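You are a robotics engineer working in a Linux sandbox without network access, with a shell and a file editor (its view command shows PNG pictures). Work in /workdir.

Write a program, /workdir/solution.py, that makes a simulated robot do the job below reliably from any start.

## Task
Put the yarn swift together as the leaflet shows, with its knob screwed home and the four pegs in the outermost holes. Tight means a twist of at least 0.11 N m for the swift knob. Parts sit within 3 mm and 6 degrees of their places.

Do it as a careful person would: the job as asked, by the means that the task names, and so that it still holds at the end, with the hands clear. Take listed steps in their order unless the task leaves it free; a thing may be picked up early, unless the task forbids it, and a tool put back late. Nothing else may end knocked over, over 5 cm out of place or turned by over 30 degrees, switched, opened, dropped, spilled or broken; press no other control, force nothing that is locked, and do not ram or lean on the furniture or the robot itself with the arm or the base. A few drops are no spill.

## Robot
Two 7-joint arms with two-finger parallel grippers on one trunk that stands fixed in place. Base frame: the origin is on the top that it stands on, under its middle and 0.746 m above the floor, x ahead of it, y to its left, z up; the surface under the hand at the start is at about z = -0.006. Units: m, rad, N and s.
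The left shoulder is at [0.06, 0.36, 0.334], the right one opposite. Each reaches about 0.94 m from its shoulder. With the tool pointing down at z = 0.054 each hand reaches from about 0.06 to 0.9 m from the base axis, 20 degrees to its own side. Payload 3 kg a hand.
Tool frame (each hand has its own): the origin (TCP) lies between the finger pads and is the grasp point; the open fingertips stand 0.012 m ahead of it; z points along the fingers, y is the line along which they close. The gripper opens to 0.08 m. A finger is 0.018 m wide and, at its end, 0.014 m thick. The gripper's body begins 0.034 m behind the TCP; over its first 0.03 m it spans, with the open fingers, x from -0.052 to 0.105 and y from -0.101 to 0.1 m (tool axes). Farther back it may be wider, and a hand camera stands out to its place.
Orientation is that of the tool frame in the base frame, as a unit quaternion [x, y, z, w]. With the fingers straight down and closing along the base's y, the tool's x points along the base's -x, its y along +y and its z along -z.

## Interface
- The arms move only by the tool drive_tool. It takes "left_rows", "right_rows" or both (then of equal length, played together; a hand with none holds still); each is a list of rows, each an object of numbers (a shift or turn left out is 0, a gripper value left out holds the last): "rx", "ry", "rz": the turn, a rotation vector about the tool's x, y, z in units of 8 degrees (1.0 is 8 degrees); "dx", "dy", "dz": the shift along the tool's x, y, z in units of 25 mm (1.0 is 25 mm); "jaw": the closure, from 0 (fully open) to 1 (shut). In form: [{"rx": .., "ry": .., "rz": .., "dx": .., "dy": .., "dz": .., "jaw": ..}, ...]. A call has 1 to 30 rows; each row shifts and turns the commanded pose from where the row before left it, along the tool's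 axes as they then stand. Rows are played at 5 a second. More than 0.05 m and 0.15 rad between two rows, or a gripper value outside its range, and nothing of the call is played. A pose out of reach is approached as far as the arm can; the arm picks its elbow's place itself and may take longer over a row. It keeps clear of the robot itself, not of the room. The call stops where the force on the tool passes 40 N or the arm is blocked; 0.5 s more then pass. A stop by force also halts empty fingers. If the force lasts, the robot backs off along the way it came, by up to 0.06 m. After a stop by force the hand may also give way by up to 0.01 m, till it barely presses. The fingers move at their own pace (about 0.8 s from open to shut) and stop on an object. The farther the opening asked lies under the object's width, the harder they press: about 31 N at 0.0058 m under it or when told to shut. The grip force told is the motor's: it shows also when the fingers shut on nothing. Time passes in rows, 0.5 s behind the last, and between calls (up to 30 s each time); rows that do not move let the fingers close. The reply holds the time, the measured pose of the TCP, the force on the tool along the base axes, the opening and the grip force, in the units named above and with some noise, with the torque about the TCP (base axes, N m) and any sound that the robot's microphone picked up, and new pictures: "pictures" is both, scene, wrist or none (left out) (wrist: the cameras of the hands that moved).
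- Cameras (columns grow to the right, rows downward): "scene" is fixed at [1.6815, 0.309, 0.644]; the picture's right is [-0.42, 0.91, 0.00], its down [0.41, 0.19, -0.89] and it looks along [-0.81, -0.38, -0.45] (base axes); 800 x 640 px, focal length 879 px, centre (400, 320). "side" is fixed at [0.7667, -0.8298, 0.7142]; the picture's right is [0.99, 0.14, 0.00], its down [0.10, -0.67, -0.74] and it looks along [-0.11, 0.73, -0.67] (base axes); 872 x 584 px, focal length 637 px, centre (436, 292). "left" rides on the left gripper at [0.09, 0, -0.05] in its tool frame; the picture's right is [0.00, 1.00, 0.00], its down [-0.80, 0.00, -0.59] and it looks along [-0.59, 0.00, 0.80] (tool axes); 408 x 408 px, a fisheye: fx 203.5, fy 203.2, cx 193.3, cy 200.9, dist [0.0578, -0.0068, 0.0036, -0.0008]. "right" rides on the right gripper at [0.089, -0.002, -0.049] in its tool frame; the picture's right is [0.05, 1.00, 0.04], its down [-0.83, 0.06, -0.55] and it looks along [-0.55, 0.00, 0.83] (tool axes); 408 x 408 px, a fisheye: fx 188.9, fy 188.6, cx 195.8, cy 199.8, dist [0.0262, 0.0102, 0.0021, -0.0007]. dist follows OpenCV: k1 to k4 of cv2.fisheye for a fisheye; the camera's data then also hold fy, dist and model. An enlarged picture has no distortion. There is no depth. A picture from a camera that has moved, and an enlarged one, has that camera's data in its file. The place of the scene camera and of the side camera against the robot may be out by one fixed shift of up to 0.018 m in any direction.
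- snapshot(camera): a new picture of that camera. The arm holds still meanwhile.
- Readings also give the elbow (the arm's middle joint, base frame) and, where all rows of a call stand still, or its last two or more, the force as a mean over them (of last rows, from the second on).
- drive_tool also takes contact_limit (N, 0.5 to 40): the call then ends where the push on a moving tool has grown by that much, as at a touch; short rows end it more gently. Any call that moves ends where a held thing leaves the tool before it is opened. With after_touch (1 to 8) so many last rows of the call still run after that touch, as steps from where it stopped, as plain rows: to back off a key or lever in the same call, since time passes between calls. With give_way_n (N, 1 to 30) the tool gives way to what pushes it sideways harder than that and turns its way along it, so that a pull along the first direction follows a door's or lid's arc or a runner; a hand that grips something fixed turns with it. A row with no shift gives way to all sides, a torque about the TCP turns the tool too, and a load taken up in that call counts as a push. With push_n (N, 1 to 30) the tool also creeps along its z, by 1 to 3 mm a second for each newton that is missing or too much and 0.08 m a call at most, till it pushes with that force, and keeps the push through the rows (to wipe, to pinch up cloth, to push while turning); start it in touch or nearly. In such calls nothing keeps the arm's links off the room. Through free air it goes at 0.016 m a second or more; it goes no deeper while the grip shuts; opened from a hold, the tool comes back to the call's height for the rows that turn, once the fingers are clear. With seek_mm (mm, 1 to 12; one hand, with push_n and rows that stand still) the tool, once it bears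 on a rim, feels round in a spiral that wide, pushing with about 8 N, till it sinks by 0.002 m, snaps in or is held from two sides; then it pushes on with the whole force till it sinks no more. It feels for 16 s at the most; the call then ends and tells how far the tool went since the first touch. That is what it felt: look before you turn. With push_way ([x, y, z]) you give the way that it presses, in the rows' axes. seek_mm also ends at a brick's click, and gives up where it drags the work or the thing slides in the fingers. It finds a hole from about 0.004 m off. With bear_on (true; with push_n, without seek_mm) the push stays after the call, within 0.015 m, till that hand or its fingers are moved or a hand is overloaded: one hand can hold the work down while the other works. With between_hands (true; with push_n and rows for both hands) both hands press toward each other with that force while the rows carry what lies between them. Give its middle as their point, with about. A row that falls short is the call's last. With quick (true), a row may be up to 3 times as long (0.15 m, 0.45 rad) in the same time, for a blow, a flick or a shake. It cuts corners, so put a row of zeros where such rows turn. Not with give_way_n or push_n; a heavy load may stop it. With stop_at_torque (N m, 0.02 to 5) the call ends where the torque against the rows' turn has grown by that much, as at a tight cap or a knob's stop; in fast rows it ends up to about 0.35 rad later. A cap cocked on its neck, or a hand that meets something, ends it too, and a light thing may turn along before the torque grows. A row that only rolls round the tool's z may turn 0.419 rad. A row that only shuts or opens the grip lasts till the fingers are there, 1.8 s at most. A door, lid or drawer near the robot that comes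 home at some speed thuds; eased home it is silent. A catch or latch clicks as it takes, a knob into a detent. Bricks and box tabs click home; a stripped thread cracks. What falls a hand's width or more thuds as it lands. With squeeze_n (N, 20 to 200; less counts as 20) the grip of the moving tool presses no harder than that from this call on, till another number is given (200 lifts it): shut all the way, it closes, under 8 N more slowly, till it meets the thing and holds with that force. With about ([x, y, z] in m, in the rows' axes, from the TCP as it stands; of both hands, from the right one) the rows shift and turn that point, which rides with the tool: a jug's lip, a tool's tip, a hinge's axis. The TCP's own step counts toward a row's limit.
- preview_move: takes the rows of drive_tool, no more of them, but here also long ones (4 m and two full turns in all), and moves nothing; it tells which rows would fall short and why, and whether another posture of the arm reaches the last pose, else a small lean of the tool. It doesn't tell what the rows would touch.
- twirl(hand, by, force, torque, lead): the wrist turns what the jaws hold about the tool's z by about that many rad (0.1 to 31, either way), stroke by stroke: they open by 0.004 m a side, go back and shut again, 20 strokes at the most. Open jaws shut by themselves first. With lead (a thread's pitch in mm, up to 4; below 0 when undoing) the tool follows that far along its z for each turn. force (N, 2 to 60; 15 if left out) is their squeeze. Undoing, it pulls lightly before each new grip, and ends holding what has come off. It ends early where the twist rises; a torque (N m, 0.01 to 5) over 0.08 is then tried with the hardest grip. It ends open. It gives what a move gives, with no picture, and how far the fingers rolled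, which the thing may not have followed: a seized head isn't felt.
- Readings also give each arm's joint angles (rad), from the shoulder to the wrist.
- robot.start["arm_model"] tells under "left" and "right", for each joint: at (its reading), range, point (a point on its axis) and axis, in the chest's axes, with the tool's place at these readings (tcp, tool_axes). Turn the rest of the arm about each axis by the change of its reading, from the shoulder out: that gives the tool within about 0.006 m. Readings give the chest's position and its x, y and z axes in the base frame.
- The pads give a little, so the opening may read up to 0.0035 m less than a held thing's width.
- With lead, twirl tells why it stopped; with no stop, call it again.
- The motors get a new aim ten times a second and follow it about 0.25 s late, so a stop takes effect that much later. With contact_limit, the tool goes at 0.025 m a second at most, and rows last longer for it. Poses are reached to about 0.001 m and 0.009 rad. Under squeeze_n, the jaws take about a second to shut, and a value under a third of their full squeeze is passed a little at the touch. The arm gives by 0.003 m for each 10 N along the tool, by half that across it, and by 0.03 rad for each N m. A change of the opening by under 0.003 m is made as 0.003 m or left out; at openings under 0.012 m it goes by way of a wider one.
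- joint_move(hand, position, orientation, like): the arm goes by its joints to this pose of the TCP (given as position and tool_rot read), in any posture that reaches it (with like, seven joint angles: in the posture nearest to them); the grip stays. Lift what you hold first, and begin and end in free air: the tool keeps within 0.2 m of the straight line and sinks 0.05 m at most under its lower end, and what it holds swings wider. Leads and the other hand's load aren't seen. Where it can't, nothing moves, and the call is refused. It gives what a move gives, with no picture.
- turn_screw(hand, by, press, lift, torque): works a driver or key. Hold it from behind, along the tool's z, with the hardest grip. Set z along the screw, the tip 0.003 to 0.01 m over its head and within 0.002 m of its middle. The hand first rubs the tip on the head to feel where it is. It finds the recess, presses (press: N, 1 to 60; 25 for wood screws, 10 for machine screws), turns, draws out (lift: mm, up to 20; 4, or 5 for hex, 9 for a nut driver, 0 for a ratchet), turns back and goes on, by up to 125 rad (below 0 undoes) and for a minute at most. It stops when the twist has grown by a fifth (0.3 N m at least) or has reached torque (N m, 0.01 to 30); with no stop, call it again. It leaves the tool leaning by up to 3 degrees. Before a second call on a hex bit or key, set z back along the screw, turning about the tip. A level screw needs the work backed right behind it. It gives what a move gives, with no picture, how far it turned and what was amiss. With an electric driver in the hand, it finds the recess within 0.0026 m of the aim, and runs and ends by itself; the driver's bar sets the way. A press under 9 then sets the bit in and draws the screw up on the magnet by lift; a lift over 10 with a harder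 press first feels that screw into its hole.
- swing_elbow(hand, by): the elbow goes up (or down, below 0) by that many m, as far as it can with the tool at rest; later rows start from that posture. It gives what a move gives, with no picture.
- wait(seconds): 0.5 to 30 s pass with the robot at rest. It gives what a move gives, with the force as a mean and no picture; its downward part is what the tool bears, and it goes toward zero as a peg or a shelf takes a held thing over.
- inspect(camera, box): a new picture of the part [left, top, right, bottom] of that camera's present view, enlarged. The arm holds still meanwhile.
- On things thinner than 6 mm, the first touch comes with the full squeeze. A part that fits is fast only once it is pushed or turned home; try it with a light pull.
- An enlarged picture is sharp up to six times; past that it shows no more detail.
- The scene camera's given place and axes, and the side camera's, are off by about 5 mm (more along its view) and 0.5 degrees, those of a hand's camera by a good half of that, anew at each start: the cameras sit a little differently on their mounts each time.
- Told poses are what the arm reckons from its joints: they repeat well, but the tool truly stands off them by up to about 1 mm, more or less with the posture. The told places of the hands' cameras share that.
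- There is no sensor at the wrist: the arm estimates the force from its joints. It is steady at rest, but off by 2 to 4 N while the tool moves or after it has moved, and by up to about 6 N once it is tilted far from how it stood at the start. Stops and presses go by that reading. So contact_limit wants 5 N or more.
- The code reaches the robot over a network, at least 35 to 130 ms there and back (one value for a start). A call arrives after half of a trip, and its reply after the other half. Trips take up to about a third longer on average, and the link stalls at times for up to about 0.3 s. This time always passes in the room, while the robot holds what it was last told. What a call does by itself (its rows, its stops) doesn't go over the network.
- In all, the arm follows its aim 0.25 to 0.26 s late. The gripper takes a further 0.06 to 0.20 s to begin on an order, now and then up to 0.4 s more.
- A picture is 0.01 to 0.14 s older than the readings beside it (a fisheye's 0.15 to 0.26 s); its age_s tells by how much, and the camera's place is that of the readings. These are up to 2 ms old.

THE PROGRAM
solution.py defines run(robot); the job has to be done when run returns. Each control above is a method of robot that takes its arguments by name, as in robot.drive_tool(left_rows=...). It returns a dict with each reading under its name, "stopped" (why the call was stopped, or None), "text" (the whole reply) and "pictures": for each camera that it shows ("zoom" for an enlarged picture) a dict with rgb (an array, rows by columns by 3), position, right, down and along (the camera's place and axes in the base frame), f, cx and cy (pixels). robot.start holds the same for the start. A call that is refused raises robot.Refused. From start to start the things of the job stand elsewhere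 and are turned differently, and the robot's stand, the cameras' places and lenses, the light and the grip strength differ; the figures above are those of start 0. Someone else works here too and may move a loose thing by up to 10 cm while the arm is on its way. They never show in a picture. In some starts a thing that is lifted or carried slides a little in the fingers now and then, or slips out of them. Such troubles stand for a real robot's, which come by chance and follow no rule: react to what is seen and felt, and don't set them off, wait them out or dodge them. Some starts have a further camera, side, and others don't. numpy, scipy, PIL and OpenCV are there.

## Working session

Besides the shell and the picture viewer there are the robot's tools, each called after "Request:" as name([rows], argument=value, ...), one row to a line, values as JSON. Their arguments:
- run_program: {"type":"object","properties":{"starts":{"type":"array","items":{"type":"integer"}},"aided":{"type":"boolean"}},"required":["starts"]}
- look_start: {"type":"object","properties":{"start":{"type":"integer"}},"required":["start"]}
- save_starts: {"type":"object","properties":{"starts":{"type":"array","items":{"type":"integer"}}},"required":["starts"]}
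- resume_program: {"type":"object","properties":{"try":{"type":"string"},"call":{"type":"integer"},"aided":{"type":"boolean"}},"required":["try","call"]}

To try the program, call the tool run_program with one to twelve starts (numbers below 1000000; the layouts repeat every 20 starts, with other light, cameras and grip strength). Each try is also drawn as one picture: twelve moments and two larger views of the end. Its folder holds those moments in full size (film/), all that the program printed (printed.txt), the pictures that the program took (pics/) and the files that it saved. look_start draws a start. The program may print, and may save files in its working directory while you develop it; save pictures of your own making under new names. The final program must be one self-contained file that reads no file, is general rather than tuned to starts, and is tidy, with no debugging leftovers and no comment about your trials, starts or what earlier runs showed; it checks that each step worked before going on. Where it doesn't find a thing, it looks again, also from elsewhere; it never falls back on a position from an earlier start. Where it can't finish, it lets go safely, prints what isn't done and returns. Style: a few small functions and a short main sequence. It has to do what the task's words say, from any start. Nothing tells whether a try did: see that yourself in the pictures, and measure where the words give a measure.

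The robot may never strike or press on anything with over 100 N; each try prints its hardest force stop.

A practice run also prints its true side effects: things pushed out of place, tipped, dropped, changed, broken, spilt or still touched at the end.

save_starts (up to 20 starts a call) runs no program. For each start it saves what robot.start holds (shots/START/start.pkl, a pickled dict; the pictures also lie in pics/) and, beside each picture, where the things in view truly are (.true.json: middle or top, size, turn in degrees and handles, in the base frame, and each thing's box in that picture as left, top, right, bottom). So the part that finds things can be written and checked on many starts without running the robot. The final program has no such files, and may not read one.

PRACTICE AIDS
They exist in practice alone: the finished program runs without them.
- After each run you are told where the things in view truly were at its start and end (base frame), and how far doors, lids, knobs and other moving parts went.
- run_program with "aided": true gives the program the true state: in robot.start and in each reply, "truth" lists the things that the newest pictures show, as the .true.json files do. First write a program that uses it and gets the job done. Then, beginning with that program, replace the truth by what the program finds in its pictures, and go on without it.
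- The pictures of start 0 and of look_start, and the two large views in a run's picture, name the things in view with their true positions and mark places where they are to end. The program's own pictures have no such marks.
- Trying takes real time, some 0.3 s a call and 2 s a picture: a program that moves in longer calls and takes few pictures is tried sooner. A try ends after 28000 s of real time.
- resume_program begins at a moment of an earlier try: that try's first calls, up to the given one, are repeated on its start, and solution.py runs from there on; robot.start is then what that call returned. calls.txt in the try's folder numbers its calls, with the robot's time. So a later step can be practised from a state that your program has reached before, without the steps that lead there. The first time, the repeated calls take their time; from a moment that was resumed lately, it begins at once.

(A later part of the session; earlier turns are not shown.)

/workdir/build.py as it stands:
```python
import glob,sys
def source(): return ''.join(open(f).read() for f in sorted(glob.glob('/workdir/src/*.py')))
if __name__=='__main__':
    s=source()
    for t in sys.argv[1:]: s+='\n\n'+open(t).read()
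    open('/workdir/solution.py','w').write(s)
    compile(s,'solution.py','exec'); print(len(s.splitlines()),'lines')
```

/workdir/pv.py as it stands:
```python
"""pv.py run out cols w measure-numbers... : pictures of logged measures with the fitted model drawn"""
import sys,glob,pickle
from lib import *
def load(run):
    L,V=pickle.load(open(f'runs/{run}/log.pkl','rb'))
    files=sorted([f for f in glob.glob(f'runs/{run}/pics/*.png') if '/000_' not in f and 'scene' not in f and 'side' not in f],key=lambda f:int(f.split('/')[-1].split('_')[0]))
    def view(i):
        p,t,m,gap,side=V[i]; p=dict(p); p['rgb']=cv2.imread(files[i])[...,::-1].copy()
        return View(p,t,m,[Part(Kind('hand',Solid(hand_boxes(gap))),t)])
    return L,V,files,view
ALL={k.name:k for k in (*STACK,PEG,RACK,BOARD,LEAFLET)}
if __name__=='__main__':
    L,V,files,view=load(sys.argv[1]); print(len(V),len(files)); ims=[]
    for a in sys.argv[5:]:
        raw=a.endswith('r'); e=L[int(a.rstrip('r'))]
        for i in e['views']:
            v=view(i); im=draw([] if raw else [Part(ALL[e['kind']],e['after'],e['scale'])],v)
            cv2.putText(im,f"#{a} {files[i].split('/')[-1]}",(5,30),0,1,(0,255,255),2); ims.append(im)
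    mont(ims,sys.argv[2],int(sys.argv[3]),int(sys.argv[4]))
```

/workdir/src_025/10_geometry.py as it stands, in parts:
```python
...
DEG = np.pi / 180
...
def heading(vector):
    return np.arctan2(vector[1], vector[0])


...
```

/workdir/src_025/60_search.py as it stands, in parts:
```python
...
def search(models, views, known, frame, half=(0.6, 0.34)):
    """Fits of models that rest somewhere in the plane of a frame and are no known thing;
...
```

```bash
cd /workdir && grep -n -B32 -A22 'swift is not where' runs/026_start110/printed.txt | cut -c1-190
```

```text
246-  #29 measure True 0.92 lower arm [ 591.9 -112.5  131.5] tilt [-0.   0.1] yaw -131.7 d [ 0.23 -0.07 -0.09] r [0.11 0.15 0.04]
247-  #30 measure True 0.85 spindle foot [ 624.8 -142.4   -0.1] tilt [-0.   0.1] yaw -131.7 d [-0.49 -0.02 -0.25] r [-0.01 -0.02  0.04]
248-  t416.5 drive right True [ 657. -107.  131.] d [-0.13  0.35  0.9 ] r [ 0.08 -0.02  0.03] F [-0.4  2.1 -2.3] gap 28.0  
249-  ledge 36 miss 0
250-  t418.0 drive right True [ 657. -107.  114.] d [-0.13  0.05  0.2 ] r [ 0.02 -0.17  0.03] F [-0.9  1.3 -1.1] gap 28.0  
251-  t422.2 drive right True [ 657. -107.  107.] d [-0.13 -0.15  0.3 ] r [ 0.02 -0.17  0.03] F [ 0.6  0.  -1.6] gap 28.0  
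252-  #31 measure True 0.93 lower arm [ 625.2 -142.3   92.4] tilt [-0.2  0.1] yaw -131.7 d [ 0.57  0.04 -0.  ] r [-0.05  0.02 -0.06]
253-  ledge 0 miss 0
254-  t425.8 drive right True [ 657. -107.   78.] d [0.29 0.05 0.3 ] r [-0.05 -0.29 -0.  ] F [-0.2  0.5 -1.3] gap 28.0  
255-  t428.1 drive right True [ 657. -107.   75.] d [-0.01 -0.15  0.3 ] r [-0.05 -0.29 -0.  ] F [ 0.5 -0.1 -1.4] gap 28.0  
256-  #32 measure True 0.94 lower arm [ 625.1 -142.5   61.2] tilt [-0.1  0.1] yaw -131.7 d [0.3  0.03 0.23] r [-0.02  0.17 -0.03]
257-  t430.8 gap 40.0 -> 40.0 grip 0.0 F [ 0.6 -0.1 -0.5] 
258-  t432.4 drive right True [ 657. -107.  146.] d [-0.32  0.19  0.57] r [-0.03 -0.27  0.  ] F [ 0.9 -0.4 -0.8] gap 40.0  
259-  #33 measure True 0.83 spindle foot [ 624.8 -142.4   -0.1] tilt [-0.   0.1] yaw -131.8 d [0.01 0.01 0.01] r [ 0.    0.   -0.17]
260-  #34 measure True 0.97 lower arm [ 625.1 -142.7   61. ] tilt [0.  0.2] yaw -131.7 d [ 0.02 -0.27 -0.19] r [-0.03  0.18  0.  ]
261-<< transfer True lower arm [ 625.1 -142.7   61. ] tilt [0.  0.2] yaw -131.7 off [0.1 0.6 0.2] cpu 2.1
262->> transfer upper arm
263->> approach upper arm
264-  t441.8 jump right [ 657. -107.  170.] yaw 48 lean 0 gap 40.0 dq 0.02
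265-  t445.6 jump right [ 409. -390.  170.] yaw -132 lean 15 gap 40.0 dq 0.02
266-  t447.3 jump right [ 409. -390.   85.] yaw -132 lean 15 gap 40.0 dq 0.07
267-  #35 measure True 0.96 upper arm [ 440.6 -355.     0.3] tilt [-0.1 -0.1] yaw -132.2 d [ 0.06 -0.06 -0.01] r [-0.2  -0.11 -0.05]
268-<< approach right 2.7 [48.  0. 15.] pitch 15 cpu 0.7
269-  t449.9 gap 41.6 -> 40.0 grip 0.1 F [-0.2 -0.2 -1.3] 
270-  t450.7 drive right True [ 409. -390.   65.] d [-0.05 -0.39 -0.27] r [ 0.05 -0.08  0.07] F [-0.7  1.  -2.5] gap 40.0  
271-  t453.6 drive right True [ 409. -390.   15.] d [ 0.15 -0.39  0.43] r [ 0.05 -0.08  0.07] F [-0.2  0.7 -1.8] gap 40.0  
272-  #36 measure True 0.93 upper arm [ 440.3 -355.1    0.3] tilt [ 0.2 -0.1] yaw -132.2 d [-0.19 -0.02  0.42] r [ 0.09  0.15 -0.03]
273-  t456.5 gap 0.0 -> 28.0 grip 36.1 F [-0.3  0.7 -1.8] 
274-  t459.4 drive right True [ 409. -390.  125.] d [-0.94 -0.14 -0.2 ] r [ 0.28 -0.2  -0.01] F [-0.1 -0.4 -3.4] gap 28.3  
275-  t461.9 jump right [ 631. -208.  138.] yaw -42 lean 15 gap 28.3 dq 0.03
276-  #37 measure True 0.93 upper arm [ 600.  -181.3  107.2] tilt [-13.6  12.5] yaw -41.7 d [  5.03  -4.79 -16.38] r [-12.91 -13.81   0.  ]
277-  #38 measure False 0.08 lower arm [ 625.9 -142.9   61. ] tilt [0.  0.2] yaw -129.1 d [ 0.77 -0.13  0.  ] r [0.   0.   2.62]
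278:Looking again, as the swift is not where it was.
279-  t467.9 drive right True [ 631. -208.  248.] d [-0.06  0.04  0.39] r [ 0.22 -0.06 -0.05] F [ 0.2  1.1 -2.8] gap 28.0  
280-TRUTH cross foot [0.578, -0.067, 0.013] -91.0 0
281-TRUTH turned spacer [0.578, -0.067, 0.043] -156.0 0
282-TRUTH swift arm [0.578, -0.068, 0.07] -38.0 0
283-TRUTH swift arm [0.599, -0.179, 0.226] -42.0 161
284-TRUTH nylon ring [0.429, -0.454, 0.005] 31.0 0
285-TRUTH skein peg [0.694, 0.05, 0.05] 47.0 0
286-TRUTH skein peg [0.723, 0.082, 0.05] 48.0 0
287-TRUTH skein peg [0.751, 0.114, 0.05] 61.0 0
288-TRUTH skein peg [0.78, 0.146, 0.05] 55.0 0
289-TRUTH swift knob [0.562, -0.303, 0.012] -27.0 0
290-TRUTH green project board [0.649, -0.164, 0.006] 48.0 0
291-TRUTH spindle foot [0.578, -0.068, 0.049] -1.0 0
292-TRUTH teal t-shirt [0.486, 0.493, 0.021] None None
293-TRUTH yarn swift leaflet [0.339, 0.033, 0.126] 47.0 0
294->> take_stock
295-  t472.0 jump right [ 346. -399.  380.] yaw -8 lean 0 gap 28.0 dq 0.01
296-  t475.5 jump right [ 494. -264.  380.] yaw 12 lean 0 gap 28.0 dq 0.01
297-  t479.8 jump right [ 638. -122.  380.] yaw 22 lean 0 gap 28.0 dq 0.00
298-  t484.5 jump right [ 370. -540.  380.] yaw -0 lean 0 gap 28.0 dq 0.01
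299-  t488.3 jump left [ 383. -318.  380.] yaw -65 lean 0 gap 45.7 dq 0.04
300-  t489.5 gap 80.0 -> 79.8 grip 0.2 F [ 1.7  0.5 -2.9] 
```

```bash
cd /workdir && cat > big.py <<'E'
import re,sys,glob,numpy as np
for d in sorted(glob.glob(f'runs/{sys.argv[1]}_start*')):
    prev=''
    for l in open(d+'/printed.txt'):
        m=re.search(r'measure True .* d \[(.*?)\] r \[(.*?)\]',l)
        if m:
            dd,r=(np.array(x.split(),float) for x in m.groups())
            if (np.linalg.norm(r[:2])>3.5 or np.linalg.norm(dd)>4.5) : print(d[-4:],re.sub(' +',' ',l.strip())[:140],'<-',prev.strip()[:28])
        else: prev=l
E
python big.py 026; grep -n -B12 -A3 'measure False' runs/026_start109/printed.txt | cut -c1-170 | grep -v -e twist_knob -e TRUTH | head -70
```

```text
t102 #6 measure True 0.96 cross foot [ 650. -100. 124.5] tilt [ 3.3 -2.6] yaw -37.2 d [-0.51 0.69 -5.22] r [2.52 3.21 0.02] <- t182.8 jump left [596. -60. 
t102 #62 measure True 0.78 knob [ 625. -134.1 104.3] tilt [2.1 2.6] yaw -158.7 d [-0.39 -0.82 0.14] r [-2.87 2.32 -1.2 ] <- t462.9 drive right True [ 62
t102 #86 measure True 0.89 peg [510.9 -38.8 116. ] tilt [0.1 0.1] yaw 96.2 d [ 0.18 1.31 -5.69] r [ 0.19 -0.22 0. ] <- t907.1 jump left [511. -39. 
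t105 #69 measure True 0.92 peg [ 533.3 -184.8 108.5] tilt [-1.3 -0.4] yaw 19.1 d [ 2.47 6.8 -6.16] r [ 0.47 -1.25 0. ] <- t974.1 jump left [ 531. -191
t107 #9 measure True 0.93 cross foot [614.4 -82.6 33.4] tilt [ 5.8 -4.4] yaw 143.1 d [-1.09 1.3 11.12] r [ 4.47 5.72 -0.2 ] <- t199.3 drive right True [ 68
t110 #37 measure True 0.93 upper arm [ 600. -181.3 107.2] tilt [-13.6 12.5] yaw -41.7 d [ 5.03 -4.79 -16.38] r [-12.91 -13.81 0. ] <- t461.9 jump right [ 631. -20
t110 #50 measure True 0.89 upper arm [580.7 -68.7 70.9] tilt [-3.3 1.8] yaw 52.0 d [ 1.09 -0.35 0.17] r [-2.27 -3. -0.2 ] <- t571.6 drive right True [609
275-<< transfer False knob [ 598.2 -249.    -0.2] tilt [-0.1  0.1] yaw 18.6 off [120.8  85.6 -93.2] cpu 0.2
276->> spot_aside knob
277-<< spot_aside [ 593. -298.   -1.] cpu 0.3
278->> transfer knob
279->> approach knob
280-  t455.3 jump right [ 598. -249.  170.] yaw 139 lean 15 gap 40.1 dq 0.01
281-  t456.4 jump right [ 598. -249.   87.] yaw 139 lean 15 gap 40.1 dq 0.01
282-  #52 measure True 0.92 knob [ 598.4 -249.4   -0. ] tilt [ 0.  -0.1] yaw 18.4 d [ 0.12 -0.35  0.17] r [ 0.16  0.11 -0.23]
283-<< approach right 2.1 [ 0.  0. 17.] pitch 15 cpu 0.5
284-  t459.0 gap 44.1 -> 44.2 grip 0.0 F [-1.3  2.4  1.2] 
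285-  t459.8 drive right True [ 598. -249.   67.] d [-0.42  0.06 -0.41] r [-0.1  -0.32 -0.22] F [-0.6  2.1  0.7] gap 44.2  
286-  t462.6 drive right True [ 598. -249.   17.] d [ 0.18 -0.44  0.19] r [-0.19 -0.29 -0.1 ] F [-1.7 -0.8  0.4] gap 44.2  
287:  #53 measure False 0.39 knob [ 591.1 -256.9    6.9] tilt [5.6 6.1] yaw 13.5 d [-7.15 -7.63  7.15] r [-6.37  5.41 -4.44]
288-Looking again, as the knob is not where it was.
289-  t466.1 gap 56.2 -> 56.3 grip 0.1 F [-1.6 -0.9  0.4] 
290-  t468.6 drive right True [ 598. -249.  127.] d [ 0.21 -0.65 -0.46] r [-0.08 -0.3  -0.18] F [-0.7  1.5 -0.3] gap 56.3  
--
382-  t828.3 gap 42.6 -> 42.7 grip 0.0 F [ 0.3  0.5 -0.2] 
385-  t832.8 gap 0.0 -> 30.6 grip 22.3 F [-0.1  0.8 -0.3] 
386-  t841.3 gap 42.6 -> 42.7 grip 0.1 F [0.5 0.6 0.5] 
389-  t846.1 gap 0.0 -> 30.6 grip 22.1 F [-0.5  1.1  0.5] 
390-  t854.1 gap 42.9 -> 42.8 grip 0.1 F [-0.1 -0.3 -0.3] 
392-  t858.6 gap 54.8 -> 54.9 grip 0.1 F [ 0.2 -0.7 -0.4] 
393-  t860.2 drive left True [ 610. -105.  168.] d [-0.1  0.1  1.4] r [-0.07  0.09 -0.  ] F [ 0.5  0.1 -1.6] gap 54.9  
394:  #66 measure False 0.14 spindle foot [ 615.3 -101.2   -0.7] tilt [ 0.  -0.1] yaw -138.8 d [5.93 0.68 0.05] r [-0.    0.   -6.64]
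395->> transfer peg
396->> approach peg
397-  t865.0 jump left [747. 204. 136.] yaw -86 lean 0 gap 54.9 dq 0.02
398-  #67 measure True 0.95 peg [747.2 202.4  -1.1] tilt [-0.1 -0.2] yaw 48.6 d [ 0.04 -1.2  -0.33] r [ 0.16 -0.13  0.  ]
399-<< approach left 1.2 [ 0.  0. 67.] pitch 0 cpu 0.8
400-  t867.9 gap 26.2 -> 25.8 grip 0.0 F [ 0.2  0.5 -2. ] 
401-  t868.7 drive left True [747. 202. 116.] d [0.42 0.09 0.32] r [-0.03  0.09 -0.22] F [ 0.3  0.  -1.4] gap 25.8  
402-  t871.5 drive left True [747. 202.  66.] d [ 0.14  0.29 -0.48] r [-0.03  0.09 -0.14] F [ 1.  -0.5 -1.9] gap 25.8  
403-  #68 measure True 0.90 peg [747.  202.6  -0.6] tilt [-0.1 -0.3] yaw 48.6 d [-0.13  0.16  0.23] r [ 0.27 -0.03  0.  ]
404-  t874.0 gap 0.0 -> 13.3 grip 22.1 F [ 0.8 -0.6 -1.7] 
405-  t876.6 drive left True [747. 202. 176.] d [0.07 0.35 0.18] r [-0.01  0.11 -0.14] F [ 0.2 -0.3 -1.2] gap 13.3  
406-  t877.7 jump left [747. 202. 220.] yaw -86 lean 0 gap 13.3 dq 0.04
407-  t880.4 jump left [ 533. -221.  220.] yaw -92 lean 0 gap 13.1 dq 0.02
408-  t882.0 jump left [ 533. -221.  179.] yaw -92 lean 0 gap 13.1 dq 0.01
409-  #69 measure True 0.91 peg [ 533.3 -221.4  112.1] tilt [ 0.  -0.6] yaw 42.7 d [ 0.04 -0.13  0.11] r [ 0.74  0.01 -0.  ]
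410:  #70 measure False 0.03 lower arm [607.6 -92.5  59.8] tilt [ 0.  -0.1] yaw 51.0 d [-1.29  9.25 -0.11] r [ 0.    0.   -6.67]
411-Looking again, as the swift is not where it was.
412-  t889.0 drive left True [ 533. -221.  289.] d [-0.39  0.56  0.6 ] r [-0.07 -0.02  0.1 ] F [ 0.5  0.  -0.5] gap 13.1  
```

```bash
cd /workdir && sed -n '268,275p;291,392p' runs/026_start109/printed.txt | grep -v -e 'jump' -e '>> ' -e 'TRUTH [^s]' -e 'TRUTH sk' -e seen | cut -c1-170; python pv.py 026_start109 v/a.png 3 420 52 53 53r
```

```text
  t447.3 drive right True [ 613. -102.  161.] d [-0.41 -0.76 -0.21] r [ 0.05 -0.26 -0.05] F [-1.1  1.7 -0.3] gap 40.1  
  #50 measure True 0.94 spindle foot [ 612.7 -101.7   -0.7] tilt [ 0.  -0.1] yaw -130.9 d [ 0.06 -0.17 -0.01] r [-0.   -0.   -0.01]
  #51 measure True 0.93 ring [ 612.4 -102.    76.8] tilt [0. 0.] yaw 3.7 d [-0.   -0.14 -0.  ] r [-0.14  0.06  0.  ]
<< transfer True ring [ 612.4 -102.    76.8] tilt [0. 0.] yaw 3.7 off [ 0.4 -0.2  0.3] cpu 1.8
<< approach NO_PLAN cpu 0.2
<< transfer False knob [ 598.2 -249.    -0.2] tilt [-0.1  0.1] yaw 18.6 off [120.8  85.6 -93.2] cpu 0.2
TRUTH swift arm [0.613, -0.102, 0.069] -121.0 0
TRUTH swift arm [0.612, -0.101, 0.069] -31.0 180
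TRUTH swift knob [0.65, -0.258, 0.011] -30.0 0
TRUTH spindle foot [0.613, -0.102, 0.047] 49.0 0
  t475.2 gap 80.0 -> 80.1 grip 0.0 F [0.8 1.3 1.7] 
  t491.2 gap 80.0 -> 79.6 grip 0.1 F [-1.   1.3 -0.1] 
<< locate_board 0.98 board [ 635.4 -122.7   -0.8] tilt [ 0. -0.] yaw 48.6 cpu 0.5
<< search 0.85 knob [ 649.4 -258.8   -0.9] tilt [1.9 0.9] yaw 47.0 | 0.38 knob [ 543.4 -188.4   -2.9] tilt [-9.6  4. ] yaw 52.8 cpu 0.8
  #54 measure True 0.95 knob [ 650.  -258.4   -0.3] tilt [ 0.  -0.1] yaw 44.9 d [0.16 0.15 0.51] r [ 0.11  0.04 -0.52]
<< approach right 2.2 [ 0.  0. 17.] pitch 0 cpu 0.3
  t513.9 gap 44.1 -> 44.0 grip 0.0 F [-0.9  2.1  0.4] 
  t514.9 drive right True [ 650. -258.   67.] d [-0.57  0.04 -0.21] r [-0.26  0.05  0.34] F [-2.7  0.3 -0.4] gap 44.0  
  t517.5 drive right True [ 650. -258.   17.] d [ 0.23 -0.06 -0.01] r [-0.17 -0.02  0.34] F [-0.8  1.6  1.1] gap 44.0  
  #55 measure True 0.91 knob [ 650.2 -258.6   -0.1] tilt [ 0.1 -0.1] yaw 44.5 d [ 0.18 -0.24  0.37] r [ 0.07  0.06 -0.15]
  t519.7 gap 0.0 -> 31.1 grip 22.0 F [-0.5  1.1  1.9] 
  t522.5 drive right True [ 650. -258.  126.] d [-0.46 -0.36  0.03] r [-0.09  0.07 -0.05] F [-0.3  1.   0.7] gap 31.1  
  #56 measure True 0.80 knob [ 612.4 -102.1  128.4] tilt [-0.  -0.4] yaw 19.5 d [0.14 0.16 0.39] r [ 0.26 -0.03  0.17]
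  #57 measure True 0.92 spindle foot [ 613.  -101.4   -0.7] tilt [ 0.  -0.1] yaw -131.1 d [0.27 0.28 0.01] r [-0.    0.   -0.15]
  t526.8 drive right True [ 613. -102.  130.] d [-0.4  -0.52 -0.2 ] r [ 0.22 -0.05  0.17] F [ 0.  -0.2  1.1] gap 31.1  
  ledge 0 miss 0
  t528.2 drive right True [ 613. -102.  113.] d [-0.5  -0.52  0.2 ] r [ 0.22 -0.05  0.17] F [-3.6 -0.7  0.5] gap 31.1  
  t530.4 drive right True [ 613. -102.  110.] d [-0.5  -0.72  0.7 ] r [ 0.22 -0.05  0.17] F [-1.  -0.6  0.2] gap 31.1  
  #58 measure True 0.81 knob [ 612.8 -102.4   94.2] tilt [-0.  -0.4] yaw 19.0 d [ 0.15 -0.15  0.32] r [ 0.08 -0.02 -0.05]
  t563.4 twirl False rolled 6.999 strokes 4 None
  t564.5 gap 59.9 -> 60.0 grip 0.1 F [-0.8 -0.2  0.4] 
  t566.0 drive right True [ 612. -103.  178.] d [0.6 0.4 0.7] r [ 0. -0. -0.] F [-1.1  2.5 -0.5] gap 60.0  
  #59 measure True 0.77 spindle foot [ 612.2 -101.7   -0.7] tilt [ 0.  -0.1] yaw -132.2 d [-0.76 -0.3  -0.01] r [-0.    0.   -1.08]
  #60 measure True 0.93 knob [ 612.2 -102.5   91.4] tilt [ 0.  -0.3] yaw 8.1 d [-0.68 -0.06 -2.75] r [ -0.08   0.11 -10.89]
<< transfer True knob [ 612.2 -102.5   91.4] tilt [ 0.  -0.3] yaw 8.1 off [ 0.6  0.3 -1.8] cpu 1.2
  #61 measure True 0.94 knob [ 612.2 -102.6   91.1] tilt [-0. -0.] yaw 6.1 d [ 0.03 -0.15 -0.32] r [-0.28 -0.05 -2.04]
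<< approach left 1.5 [ 0.  0. 17.] pitch 0 cpu 0.7
  t576.9 gap 44.1 -> 44.5 grip 0.0 F [0.1 1.4 0. ] 
  t577.8 drive left True [ 612. -103.  158.] d [ 0.53 -0.47  0.35] r [-0.09 -0.07  0.05] F [-0.7 -0.7  0.2] gap 44.5  
  t580.6 drive left True [ 612. -103.  108.] d [-0.08 -0.47 -0.05] r [-0.17  0.01  0.05] F [-0.3  1.5 -1. ] gap 44.5  
  t645.4 twirl False rolled 10.001 strokes 9 None
  #62 measure True 0.90 knob [ 612.1 -102.9   89.1] tilt [-0.1 -0. ] yaw 3.7 d [-0.12 -0.25 -2.04] r [ 0.03 -0.06 -2.45]
  t648.4 drive left True [ 612. -103.  106.] d [ 0.14  0.02 -0.43] r [-0.08  0.25  0.14] F [ 0.7  0.6 -1.2] gap 48.5  
  t707.7 twirl False rolled 6.912 strokes 9 None
  #63 measure True 0.86 knob [ 610.9 -102.6   87.9] tilt [-0.1 -0. ] yaw -0.6 d [-1.18  0.25 -1.19] r [-0.    0.02 -4.29]
  t710.8 drive left True [ 611. -103.  105.] d [ 0.51  0.27 -0.14] r [ 0.24 -0.08  0.17] F [-0.9 -0.1 -1.2] gap 47.9  
  t759.8 twirl False rolled 10.001 strokes 6 None
  #64 measure True 0.88 knob [ 609.6 -102.    86. ] tilt [-0.1 -0.1] yaw -4.5 d [-1.31  0.6  -1.83] r [ 0.07 -0.02 -3.85]
  t762.9 drive left True [ 610. -102.  103.] d [ 0.53  0.38 -0.61] r [0.1  0.24 0.29] F [ 0.3  0.3 -2.1] gap 47.6  
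  t789.9 twirl True rolled 2.81 strokes 4 the twist at the wrist rose to the torque asked for
  #65 measure True 0.76 knob [ 609.3 -102.8   85.3] tilt [0.1 0.1] yaw 2.3 d [-0.31 -0.78 -0.7 ] r [-0.17  0.21  6.76]
  t792.1 drive left True [ 609. -103.  102.] d [-0.5   0.22 -0.11] r [0.   0.01 0.09] F [ 0.2  1.4 -2. ] gap 47.4  
  t793.8 gap 0.0 -> 30.4 grip 21.5 F [-0.2  1.  -2.7] 
  t802.3 gap 42.6 -> 42.7 grip 0.1 F [-0.4  1.  -1. ] 
<< twist_knob 0.08 cpu 0.0
  t806.8 gap 0.0 -> 30.6 grip 22.6 F [-0.5  1.1 -1. ] 
  t815.5 gap 42.8 -> 42.7 grip 0.1 F [ 0.6  1.5 -0.7] 
<< twist_knob 0.12 cpu 0.0
  t819.8 gap 0.0 -> 30.8 grip 22.0 F [ 0.1  1.5 -0.6] 
  t828.3 gap 42.6 -> 42.7 grip 0.0 F [ 0.3  0.5 -0.2] 
<< twist_knob 0.15 cpu 0.0
  t832.8 gap 0.0 -> 30.6 grip 22.3 F [-0.1  0.8 -0.3] 
  t841.3 gap 42.6 -> 42.7 grip 0.1 F [0.5 0.6 0.5] 
<< twist_knob 0.14 cpu 0.0
  t846.1 gap 0.0 -> 30.6 grip 22.1 F [-0.5  1.1  0.5] 
  t854.1 gap 42.9 -> 42.8 grip 0.1 F [-0.1 -0.3 -0.3] 
<< twist_knob 0.25 cpu 0.0
  t858.6 gap 54.8 -> 54.9 grip 0.1 F [ 0.2 -0.7 -0.4] 
273 273
```

View /workdir/v/a.png

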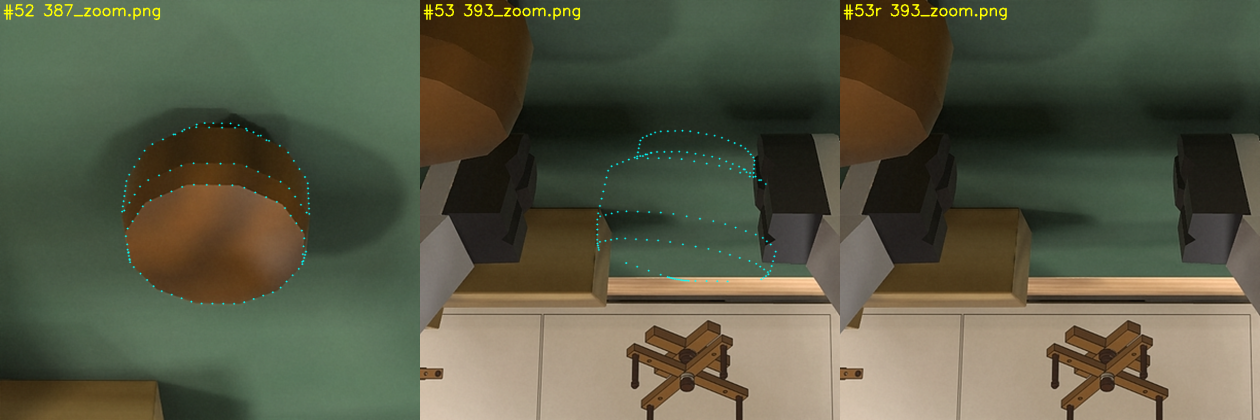

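```bash
cd /workdir && python pv.py 026_start109 v/a.png 4 330 61 62 63 64 65 66r; grep -n -A42 '>> transfer upper arm' runs/026_start109/printed.txt | tail -32 | cut -c1-170; for s in 102 105 106 107 111 112 113 117; do grep -A4 '<< twist_knob' runs/026_start$s/printed.txt | grep 'spindle foot' | cut -c1-150; done
```

```text
273 273
217-  t374.4 gap 0.0 -> 28.1 grip 21.3 F [-1.2  0.5  0.5] 
218-  t377.1 drive right True [ 515. -286.  124.] d [ 0.26 -0.1  -0.26] r [-0.1  -0.01  0.01] F [-1.9  1.1 -2.1] gap 28.1  
219-  t379.0 jump right [ 645. -191.  136.] yaw 139 lean 15 gap 28.1 dq 0.03
220-  #36 measure True 0.91 upper arm [ 582.6 -134.6  119.3] tilt [-1.3  1.5] yaw -41.2 d [ 0.39 -0.37 -2.24] r [-1.38 -1.3  -0.03]
221-  #37 measure True 0.95 lower arm [ 612.3 -101.5   59.8] tilt [ 0. -0.] yaw 58.8 d [ 0.63 -0.81 -0.18] r [ 0.04  0.04 10.21]
222-  t382.1 drive right True [ 685. -145.  121.] d [-0.38  0.78  0.11] r [-0.15 -0.05  0.09] F [-1.3  1.7 -2. ] gap 28.1  
223-  ledge 27 miss 0
224-  t383.5 drive right True [ 685. -145.  104.] d [0.22 0.38 0.11] r [-0.06 -0.08 -0.03] F [-0.5  3.4 -1. ] gap 28.1  
225-  t387.7 drive right True [ 685. -145.   97.] d [ 0.02  0.38 -0.29] r [-0.02  0.05 -0.06] F [-2.6  0.7 -2.3] gap 28.1  
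226-  #38 measure True 0.93 upper arm [ 612.8 -101.    82.7] tilt [-0.1 -0.2] yaw -31.3 d [0.42 0.1  0.24] r [ 0.2  -0.2  -0.09]
227-  ledge 17 miss 0
228-  t390.0 drive right True [ 685. -145.   94.] d [0.26 0.3  0.  ] r [ 0.08 -0.1  -0.06] F [-0.4  2.1 -2.8] gap 28.1  
229-  t394.2 drive right True [ 685. -145.   87.] d [ 0.36  0.3  -0.3 ] r [ 0.08 -0.1  -0.06] F [-2.5  2.3 -1.1] gap 28.1  
230-  #39 measure True 0.92 upper arm [ 613.  -100.9   72.7] tilt [-0.2 -0.2] yaw -31.3 d [0.32 0.22 0.28] r [ 0.13 -0.09 -0.06]
231-  ledge 8 miss 0
232-  t396.5 drive right True [ 685. -145.   86.] d [ 0.45  0.31 -0.23] r [ 0.11 -0.14 -0.03] F [-2.   3.1 -1.7] gap 28.1  
233-  t400.7 drive right True [ 685. -145.   79.] d [0.65 0.41 0.07] r [ 0.11 -0.14 -0.03] F [-2.3  1.1 -1.1] gap 28.1  
234-  #40 measure True 0.92 upper arm [ 613.3 -100.9   64.7] tilt [-0.1 -0.1] yaw -31.3 d [0.31 0.11 0.43] r [ 0.03 -0.02 -0.09]
235-  ledge 0 miss 0
236-  t403.0 drive right True [ 685. -145.   77.] d [ 0.57  0.44 -0.35] r [ 0.05 -0.13 -0.07] F [-0.5  0.3 -1.8] gap 28.1  
237-  t405.2 drive right True [ 685. -145.   74.] d [-0.13  0.24  0.05] r [ 0.05 -0.13 -0.07] F [-2.3  0.1 -0.6] gap 28.1  
238-  #41 measure True 0.95 upper arm [ 612.3 -101.1   60.2] tilt [-0.1 -0.2] yaw -31.3 d [0.07 0.04 0.42] r [ 0.14  0.02 -0.05]
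239-  t407.7 gap 40.1 -> 39.9 grip 0.1 F [-2.1  0.4 -0.3] 
240-  t409.3 drive right True [ 685. -145.  144.] d [-0.31  0.45 -0.41] r [-0.1  -0.23 -0.22] F [-0.9  1.6 -1.3] gap 39.9  
241-  #42 measure True 0.91 lower arm [ 612.5 -101.1   59.9] tilt [ 0.  -0.1] yaw 58.5 d [0.21 0.4  0.11] r [ 0.06  0.01 -0.36]
242-  #43 measure True 0.98 upper arm [ 612.4 -101.1   59.9] tilt [ 0.1 -0. ] yaw -31.4 d [ 0.11  0.04 -0.31] r [-0.16  0.17 -0.09]
243-<< transfer True upper arm [ 612.4 -101.1   59.9] tilt [ 0.1 -0. ] yaw -31.4 off [ 0.1  0.  -0.1] cpu 2.8
244->> transfer ring
245->> approach ring
246-  t416.5 jump right [ 447. -380.   84.] yaw 4 lean 15 gap 39.9 dq 0.06
247-  #44 measure True 0.95 ring [ 446.8 -379.7   -0.8] tilt [-0.2 -0. ] yaw 48.6 d [-0.09  0.5  -0.04] r [ 0.03 -0.18 -0.  ]
248-<< approach right 4.8 [ 0.  0. 15.] pitch 15 cpu 0.8
  #69 measure True 0.80 spindle foot [ 623.2 -133.2    6.9] tilt [-0. -0.] yaw -129.7 d [-0.81  0.42  0.  ] r [ 0.    0.   -1.88]
  #66 measure True 0.86 spindle foot [628.8 -77.4  -2.3] tilt [ 0.  -0.1] yaw -130.7 d [ 1.77 -0.41 -0.01] r [-0.    0.   -1.97]
  #64 measure True 0.84 spindle foot [ 632.8 -162.9   -1.1] tilt [ 0.  -0.1] yaw -131.2 d [0.43 0.04 0.01] r [-0.    0.   -1.12]
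  #66 measure True 0.77 spindle foot [614.2 -84.    2.1] tilt [0. 0.] yaw 51.0 d [-0.17  0.11  0.  ] r [-0.   -0.   -2.24]
  #66 measure True 0.66 spindle foot [625.4 -90.6   3.6] tilt [ 0.2 -0.1] yaw -126.8 d [ 0.47 -0.59  0.01] r [-0.01  0.   -3.32]
  #64 measure True 0.72 spindle foot [ 613.3 -122.     3.8] tilt [ 0.  -0.1] yaw -134.6 d [ 1.03  0.22 -0.02] r [-0.    0.   -2.91]
  #70 measure True 0.74 spindle foot [608.5 -37.8   1.1] tilt [-0.  0.] yaw -128.4 d [-2.1  -1.68  0.04] r [-0.02 -0.02 -4.53]
  #70 measure True 0.71 spindle foot [ 616.1 -118.1    5.7] tilt [0. 0.] yaw -138.5 d [ 1.2  -0.82 -0.01] r [-0.   -0.   -4.19]
```

View /workdir/v/a.png

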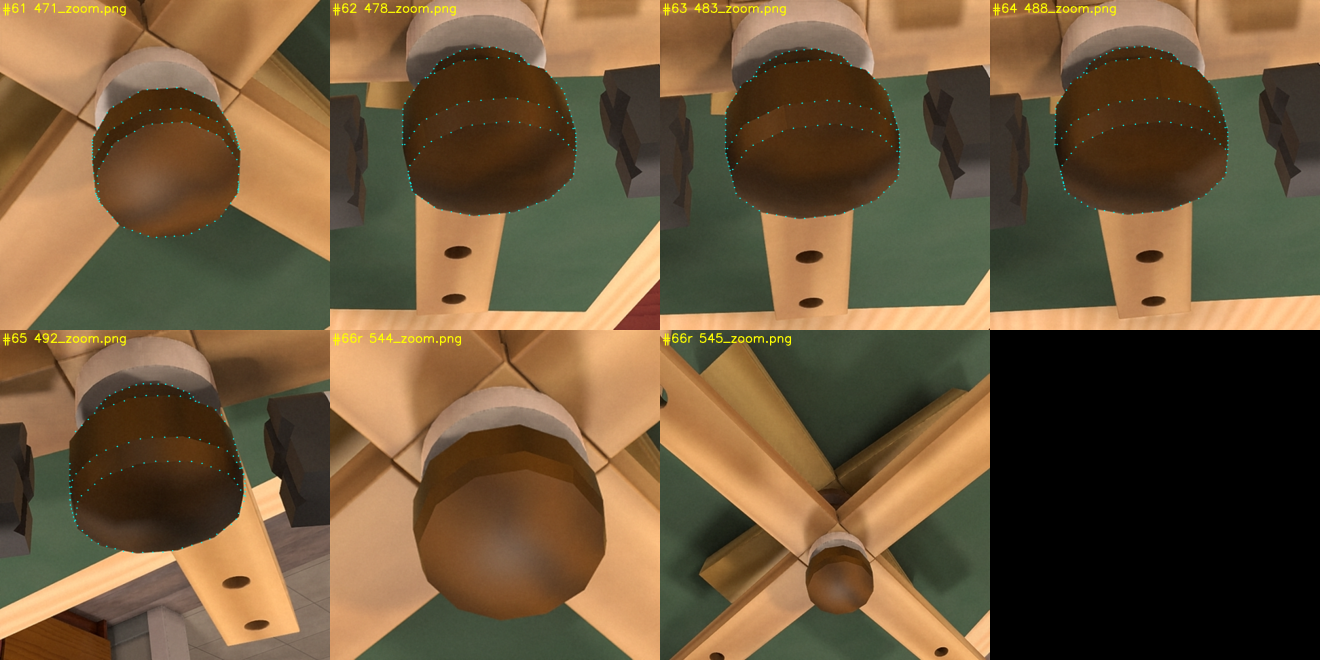

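```bash
cd /workdir && grep -E ' (459|461)\.' runs/026_start110/calls.txt; grep -E ' (377|379)\.' runs/026_start109/calls.txt; sed -n 200,219p runs/026_start109/printed.txt | cut -c1-150; cat > tail_x.py <<'E'
def run(robot):
    np.set_printoptions(suppress=True,linewidth=200)
    def tr():
        r=robot.snapshot(camera='scene')
        for t in r.get('truth',[]):
            if 'arm' in t['name'] or 'spindle' in t['name']: print('TRUTH',t['name'],t['centre'],t.get('yaw'),t.get('tilt'))
    r=robot.wait(seconds=0.5); print(r['text']); tr()
E
python build.py tail_x.py
```

```text
338 459.4 s drive_tool
339 461.9 s joint_move
284 377.1 s drive_tool
285 379.0 s joint_move
  #31 measure True 0.95 lower arm [ 611.8 -101.    60.4] tilt [0.5 0.9] yaw 48.6 d [-0.28 -0.41  1.45] r [-0.82  0.61 -0.13]
  t350.7 gap 40.1 -> 39.9 grip 0.0 F [-1.2  0.   1. ] 
  t352.3 drive right True [644. -65. 145.] d [0.3  0.9  0.13] r [-0.07 -0.06  0.08] F [-1.2  0.6  1.7] gap 39.9  
  #32 measure True 0.87 spindle foot [ 612.2 -100.7   -0.9] tilt [-0.  -0.1] yaw -131.3 d [0.15 0.39 0.01] r [0.   0.   0.02]
  #33 measure True 0.97 lower arm [ 611.7 -100.7   60. ] tilt [-0.  0.] yaw 48.6 d [-0.16  0.3  -0.4 ] r [ 0.82 -0.55  0.01]
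<< transfer True lower arm [ 611.7 -100.7   60. ] tilt [-0.  0.] yaw 48.6 off [ 0.3 -0.5  0.6] cpu 2.4
>> transfer upper arm
>> approach upper arm
  t361.4 jump right [644. -65. 170.] yaw 48 lean 0 gap 39.9 dq 0.00
  t364.6 jump right [ 515. -286.  170.] yaw 109 lean 15 gap 39.9 dq 0.00
  t365.7 jump right [ 515. -286.   84.] yaw 109 lean 15 gap 39.9 dq 0.04
  #34 measure True 0.96 upper arm [ 487.5 -205.8   -0.2] tilt [ 0.1 -0.1] yaw -71.2 d [-0.18  0.07  0.19] r [0.07 0.17 0.  ]
<< approach right 3.0 [85. -0. 15.] pitch 15 cpu 0.8
  t368.2 gap 41.3 -> 39.9 grip 0.1 F [-1.6  3.  -1.2] 
  t369.2 drive right True [ 515. -286.   64.] d [ 0.62  0.59 -0.7 ] r [ 0.08 -0.01  0.01] F [-1.   1.1 -0.9] gap 39.9  
  t371.8 drive right True [ 515. -286.   14.] d [ 0.42  0.29 -0.3 ] r [-0.01  0.05  0.02] F [-0.9  0.6  1.4] gap 39.9  
  #35 measure True 0.88 upper arm [ 487.9 -205.6   -0.3] tilt [ 0.1 -0.1] yaw -71.2 d [ 0.38  0.21 -0.11] r [0.04 0.09 0.01]
  t374.4 gap 0.0 -> 28.1 grip 21.3 F [-1.2  0.5  0.5] 
  t377.1 drive right True [ 515. -286.  124.] d [ 0.26 -0.1  -0.26] r [-0.1  -0.01  0.01] F [-1.9  1.1 -2.1] gap 28.1  
  t379.0 jump right [ 645. -191.  136.] yaw 139 lean 15 gap 28.1 dq 0.03
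1705 lines
```

```bash
cd /workdir && grep -n -B4 -m1 '>> twist_knob' runs/026_start111/printed.txt | cut -c1-150; grep -A5 twirl runs/026_start111/calls.txt | tail -7; cat > tail_x.py <<'E'
def run(robot):
    np.set_printoptions(suppress=True,linewidth=200)
    side=min(('left','right'),key=lambda s: robot.start[s+'_position'][2])
    def st(tag,pic=True):
        rs=[robot.wait(seconds=0.5) for _ in range(3)]; r=rs[-1]
        yaw=heading(Rotation.from_quat(r[side+'_tool_rot']).as_matrix()[:,0])/DEG
        line=f"{tag:8s} yaw {yaw:.1f} z {r[side+'_position'][2]} gap {r[side+'_finger_gap']} Mz {[x[side+'_moment'][2] for x in rs]} F {r[side+'_wrist_force']}"
        if pic:
            for t in robot.snapshot(camera=side).get('truth',[]):
                if 'knob' in t['name'] or 'spindle' in t['name']: line+=f" | {t['name']} {t.get('yaw')}"
        print(line)
    play=lambda rows,**k: robot.drive_tool(**{side+'_rows':rows},**k)
    st('start')
    for n in range(10):
        play([{'jaw':1}]); st('shut',False)
        r=play([{}]*6+[{'rz':0.5/8}]*10,push_n=5); print('   ',r[side+'_moment'],r[side+'_wrist_force'],r['stopped']); st('turned',False)
        play([{'jaw':0.47}]); st('open')
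    print(r['text'])
    for n in range(4):
        play([{'jaw':1}]); st('shut',False)
        r=play([{}]*6+[{'rz':-0.5/8}]*10,push_n=5); print('   ',r[side+'_moment'],r[side+'_wrist_force'],r['stopped']); st('undone',False)
        play([{'jaw':0.47}]); st('open')
    print('\n'*3000)
E
python build.py tail_x.py
```

```text
379-  t770.2 drive left True [625. -90. 107.] d [ 0.44 -0.6   0.63] r [-0.35 -0.07 -0.07] F [-0.6 -0.6  0.1] gap 46.9  
380-  t800.4 twirl True rolled 4.119 strokes 4 the twist at the wrist rose to the torque asked for
381-  #65 measure True 0.84 knob [625.4 -89.6  88.9] tilt [ 0.1 -0.3] yaw -52.5 d [ 0.11  0.22 -0.82] r [ 0.08 -0.1  -3.45]
382-  t803.4 drive left True [625. -90. 106.] d [ 0.45  0.3  -0.06] r [0.11 0.18 0.57] F [-1.  -0.3  0.1] gap 47.3  
383:>> twist_knob
460 770.2 s drive_tool
461 800.4 s twirl
462 801.5 s wait
463 801.5 s inspect
464 803.4 s drive_tool
465 805.0 s drive_tool
466 808.8 s drive_tool
1721 lines
```

Request:
resume_program(try="026_start111", call=464, aided=true)

```text
start 111: the program ran to its end; ended at 990 s after 186 calls; force stops 0; side effects: the hand isn't clear of swift ring; picture: runs/027_start111/film.png
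truly, at the start (base frame, m): cross foot middle [0.449, -0.107, 0.014], turned 5.0 degrees; turned spacer middle [0.77, -0.263, 0.016], turned -143.0 degrees; swift arm middle [0.622, -0.336, 0.013], turned -114.0 degrees; swift arm middle [0.852, 0.024, 0.013], turned -129.0 degrees; nylon ring middle [0.524, -0.266, 0.009], turned -44.0 degrees; skein peg middle [0.669, 0.104, 0.052], turned 57.0 degrees; skein peg middle [0.677, 0.159, 0.05], turned 130.0 degrees; skein peg middle [0.715, 0.174, 0.052], turned 71.0 degrees; skein peg middle [0.722, 0.226, 0.05], turned -139.0 degrees; swift knob middle [0.758, -0.171, 0.016], turned -133.0 degrees; spindle foot middle [0.63, -0.093, 0.052], turned 57.0 degrees; yarn swift leaflet middle [0.285, 0.013, 0.13], turned 57.0 degrees; green project board middle [0.658, -0.11, 0.01], turned 57.0 degrees
truly, at the end (base frame, m): cross foot middle [0.63, -0.093, 0.016], turned 138.0 degrees; turned spacer middle [0.63, -0.094, 0.046], turned -134.0 degrees; swift arm middle [0.63, -0.094, 0.073], turned -131.0 degrees; swift arm middle [0.63, -0.094, 0.073], turned -41.0 degrees; nylon ring middle [0.63, -0.094, 0.085], turned -67.0 degrees; skein peg middle [0.669, 0.103, 0.052], turned 57.0 degrees; skein peg middle [0.677, 0.158, 0.05], turned 130.0 degrees; skein peg middle [0.715, 0.173, 0.052], turned 71.0 degrees; skein peg middle [0.723, 0.226, 0.05], turned -139.0 degrees; swift knob middle [0.63, -0.094, 0.1], turned -39.0 degrees; spindle foot middle [0.63, -0.094, 0.052], turned 48.0 degrees; green project board middle [0.658, -0.111, 0.01], turned 57.0 degrees; yarn swift leaflet middle [0.285, 0.013, 0.13], turned 57.0 degrees
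```

```bash
cd /workdir && grep . runs/027_start111/printed.txt | cut -c1-190
```

```text
start    yaw 48.7 z 0.1076 gap 0.0479 Mz [0.1, 0.09, 0.08] F [-1.3, 0.2, 0.4] | swift knob -27.0 | spindle foot 56.0
shut     yaw 48.7 z 0.1076 gap 0.0303 Mz [0.08, 0.1, 0.09] F [-1.6, 0.3, 0.4]
    [-0.1, 0.07, 0.23] [-1.9, 2.2, 3.7] None
turned   yaw 44.2 z 0.1076 gap 0.0303 Mz [0.21, 0.18, 0.16] F [-1.8, 2.0, 3.5]
open     yaw 44.2 z 0.1076 gap 0.0422 Mz [0.12, 0.13, 0.13] F [-0.9, 0.1, 0.0] | swift knob -31.0 | spindle foot 56.0
shut     yaw 44.2 z 0.1075 gap 0.0303 Mz [0.11, 0.13, 0.12] F [-1.3, 0.4, 0.1]
    [-0.2, 0.05, 0.26] [-2.8, 0.8, 3.5] None
turned   yaw 39.1 z 0.1077 gap 0.0303 Mz [0.21, 0.21, 0.19] F [-2.6, 0.7, 3.4]
open     yaw 38.6 z 0.1052 gap 0.0422 Mz [0.04, 0.06, 0.05] F [-0.9, -0.1, 0.0] | swift knob -34.0 | spindle foot 56.0
shut     yaw 38.5 z 0.105 gap 0.0299 Mz [0.07, 0.07, 0.04] F [-1.8, 0.4, 0.1]
    [0.01, -0.03, 0.24] [-3.1, 1.2, 4.1] None
turned   yaw 33.8 z 0.1049 gap 0.0299 Mz [0.24, 0.21, 0.21] F [-3.0, 1.1, 4.1]
open     yaw 33.8 z 0.1021 gap 0.0418 Mz [0.12, 0.13, 0.13] F [-0.8, -0.5, 0.5] | swift knob -39.0 | spindle foot 55.0
shut     yaw 33.8 z 0.1021 gap 0.0303 Mz [0.14, 0.1, 0.13] F [-0.6, -0.9, 0.6]
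    [0.01, 0.07, 0.28] [-1.4, 0.3, 5.8] None
turned   yaw 29.2 z 0.102 gap 0.0303 Mz [0.27, 0.28, 0.23] F [-1.4, 0.1, 5.7]
open     yaw 29.3 z 0.102 gap 0.0422 Mz [0.07, 0.09, 0.08] F [-0.7, -0.8, 0.2] | swift knob -43.0 | spindle foot 55.0
shut     yaw 29.3 z 0.102 gap 0.0303 Mz [0.08, 0.08, 0.09] F [-0.5, -0.8, 0.3]
    [0.02, -0.02, 0.15] [-3.4, 0.7, 5.7] None
turned   yaw 24.1 z 0.102 gap 0.0303 Mz [0.13, 0.12, 0.09] F [-2.6, 1.1, 5.3]
open     yaw 24.1 z 0.102 gap 0.0422 Mz [-0.05, -0.05, -0.03] F [-0.9, -0.3, 0.0] | swift knob -48.0 | spindle foot 55.0
shut     yaw 24.1 z 0.1019 gap 0.0303 Mz [-0.05, -0.04, -0.04] F [-0.8, -0.3, 0.0]
    [-0.05, -0.05, 0.34] [-0.3, 1.0, 4.4] None
turned   yaw 19.6 z 0.1018 gap 0.0303 Mz [0.29, 0.25, 0.26] F [-0.3, 0.9, 4.4]
open     yaw 19.6 z 0.1018 gap 0.0422 Mz [0.02, 0.01, 0.02] F [-0.6, 0.0, -0.3] | swift knob -49.0 | spindle foot 54.0
shut     yaw 19.6 z 0.1018 gap 0.0303 Mz [0.0, 0.02, 0.0] F [-0.6, -0.1, -0.1]
    [-0.03, -0.15, 0.41] [-2.2, 0.0, 4.7] None
turned   yaw 14.4 z 0.1015 gap 0.0306 Mz [0.38, 0.37, 0.37] F [-1.8, 0.1, 4.8]
open     yaw 14.4 z 0.1015 gap 0.0425 Mz [0.06, 0.05, 0.05] F [-1.8, -1.0, 0.0] | swift knob -50.0 | spindle foot 54.0
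shut     yaw 14.4 z 0.1015 gap 0.0306 Mz [0.06, 0.06, 0.06] F [-1.8, -1.1, 0.0]
    [0.16, -0.16, 0.31] [-1.0, -0.7, 2.9] None
turned   yaw 9.5 z 0.1011 gap 0.0309 Mz [0.28, 0.26, 0.24] F [-1.0, -0.9, 2.8]
open     yaw 8.9 z 0.0991 gap 0.0428 Mz [0.11, 0.1, 0.11] F [-2.2, -0.8, -0.8] | swift knob -50.0 | spindle foot 53.0
shut     yaw 8.9 z 0.0991 gap 0.0313 Mz [0.12, 0.13, 0.14] F [-2.0, -0.8, -0.7]
    [-0.08, -0.36, 0.5] [-2.7, -1.5, 5.0] None
turned   yaw 4.7 z 0.0991 gap 0.0313 Mz [0.42, 0.39, 0.39] F [-2.5, -1.5, 5.0]
open     yaw 4.8 z 0.0991 gap 0.0425 Mz [0.04, 0.06, 0.04] F [-2.3, -0.8, 0.1] | swift knob -53.0 | spindle foot 51.0
shut     yaw 4.8 z 0.0991 gap 0.0313 Mz [0.06, 0.09, 0.08] F [-2.2, -1.1, 0.2]
    [-0.11, -0.09, 0.59] [-1.5, -0.6, 5.3] None
turned   yaw -0.3 z 0.0992 gap 0.0316 Mz [0.51, 0.5, 0.46] F [-1.3, -0.6, 5.5]
open     yaw -0.3 z 0.0992 gap 0.0425 Mz [0.12, 0.14, 0.15] F [-1.0, -0.8, 0.2] | swift knob -57.0 | spindle foot 47.0
time_s: 918.2
left_position: [0.6313, -0.0929, 0.0992]
left_tool_rot: [1.0, -0.001, 0.004, 0.012]
left_wrist_force: [-1.5, -0.6, 5.3]
left_moment: [-0.11, -0.09, 0.59]
left_finger_gap: 0.0316
left_grasp_force: 28.3
left_joint angles: [0.267, 0.918, 0.531, 1.415, -0.508, 0.925, -2.218]
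left_elbow: [0.333, 0.2419, 0.469]
right_position: [0.3701, -0.5395, 0.38]
right_tool_rot: [0.0, 1.0, 0.001, 0.0]
right_wrist_force: [-2.8, 2.5, -2.3]
right_moment: [-0.11, -0.26, -0.03]
right_finger_gap: 0.0398
right_grasp_force: 0.0
right_joint angles: [-0.517, -0.628, -0.007, 2.541, -0.002, 1.229, -0.522]
right_elbow: [-0.044, -0.3019, 0.6381]
left joints allow a turn about the tool's z of: [1.571, -4.887]
chest position: [0.0001, 0.0002, 0.334]
chest axes: [[1.0, 0.0, 0.0001], [0.0, 1.0, 0.0], [-0.0001, 0.0, 1.0]]
shut     yaw -0.3 z 0.0992 gap 0.0316 Mz [0.13, 0.15, 0.15] F [-0.9, -0.8, 0.3]
    [-0.09, -0.12, -0.15] [-2.8, 0.3, 5.1] None
undone   yaw 3.4 z 0.0992 gap 0.0316 Mz [-0.13, -0.09, -0.08] F [-2.7, 0.1, 5.0]
open     yaw 3.4 z 0.0992 gap 0.0425 Mz [0.01, 0.0, 0.02] F [-1.3, -0.4, 0.9] | swift knob -53.0 | spindle foot 47.0
shut     yaw 3.4 z 0.0992 gap 0.0313 Mz [0.03, 0.03, 0.04] F [-1.5, 0.6, 1.2]
    [-0.02, -0.29, -0.12] [-1.7, 0.8, 3.8] None
undone   yaw 8.5 z 0.0993 gap 0.0313 Mz [-0.08, -0.03, -0.03] F [-1.8, 0.5, 3.9]
open     yaw 9.1 z 0.0977 gap 0.0425 Mz [0.02, 0.03, 0.0] F [-1.6, -0.8, 1.3] | swift knob -48.0 | spindle foot 48.0
shut     yaw 8.9 z 0.0977 gap 0.0316 Mz [-0.01, -0.03, -0.03] F [-1.8, -1.1, 1.2]
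    [0.03, -0.02, -0.08] [-3.1, -0.6, 4.8] None
undone   yaw 13.7 z 0.0977 gap 0.0316 Mz [-0.04, -0.03, -0.03] F [-2.9, -0.8, 4.7]
open     yaw 13.7 z 0.0976 gap 0.0425 Mz [0.09, 0.05, 0.05] F [-1.0, -1.3, 0.4] | swift knob -44.0 | spindle foot 48.0
shut     yaw 13.7 z 0.0974 gap 0.0316 Mz [0.03, 0.03, 0.02] F [-0.7, -0.1, 0.4]
    [0.02, -0.08, -0.12] [-2.6, 1.4, 5.9] None
undone   yaw 18.5 z 0.0974 gap 0.0316 Mz [-0.1, -0.07, -0.06] F [-2.6, 1.0, 5.6]
open     yaw 18.5 z 0.0974 gap 0.0425 Mz [-0.02, -0.02, -0.01] F [-1.4, -1.3, 0.4] | swift knob -39.0 | spindle foot 48.0
```

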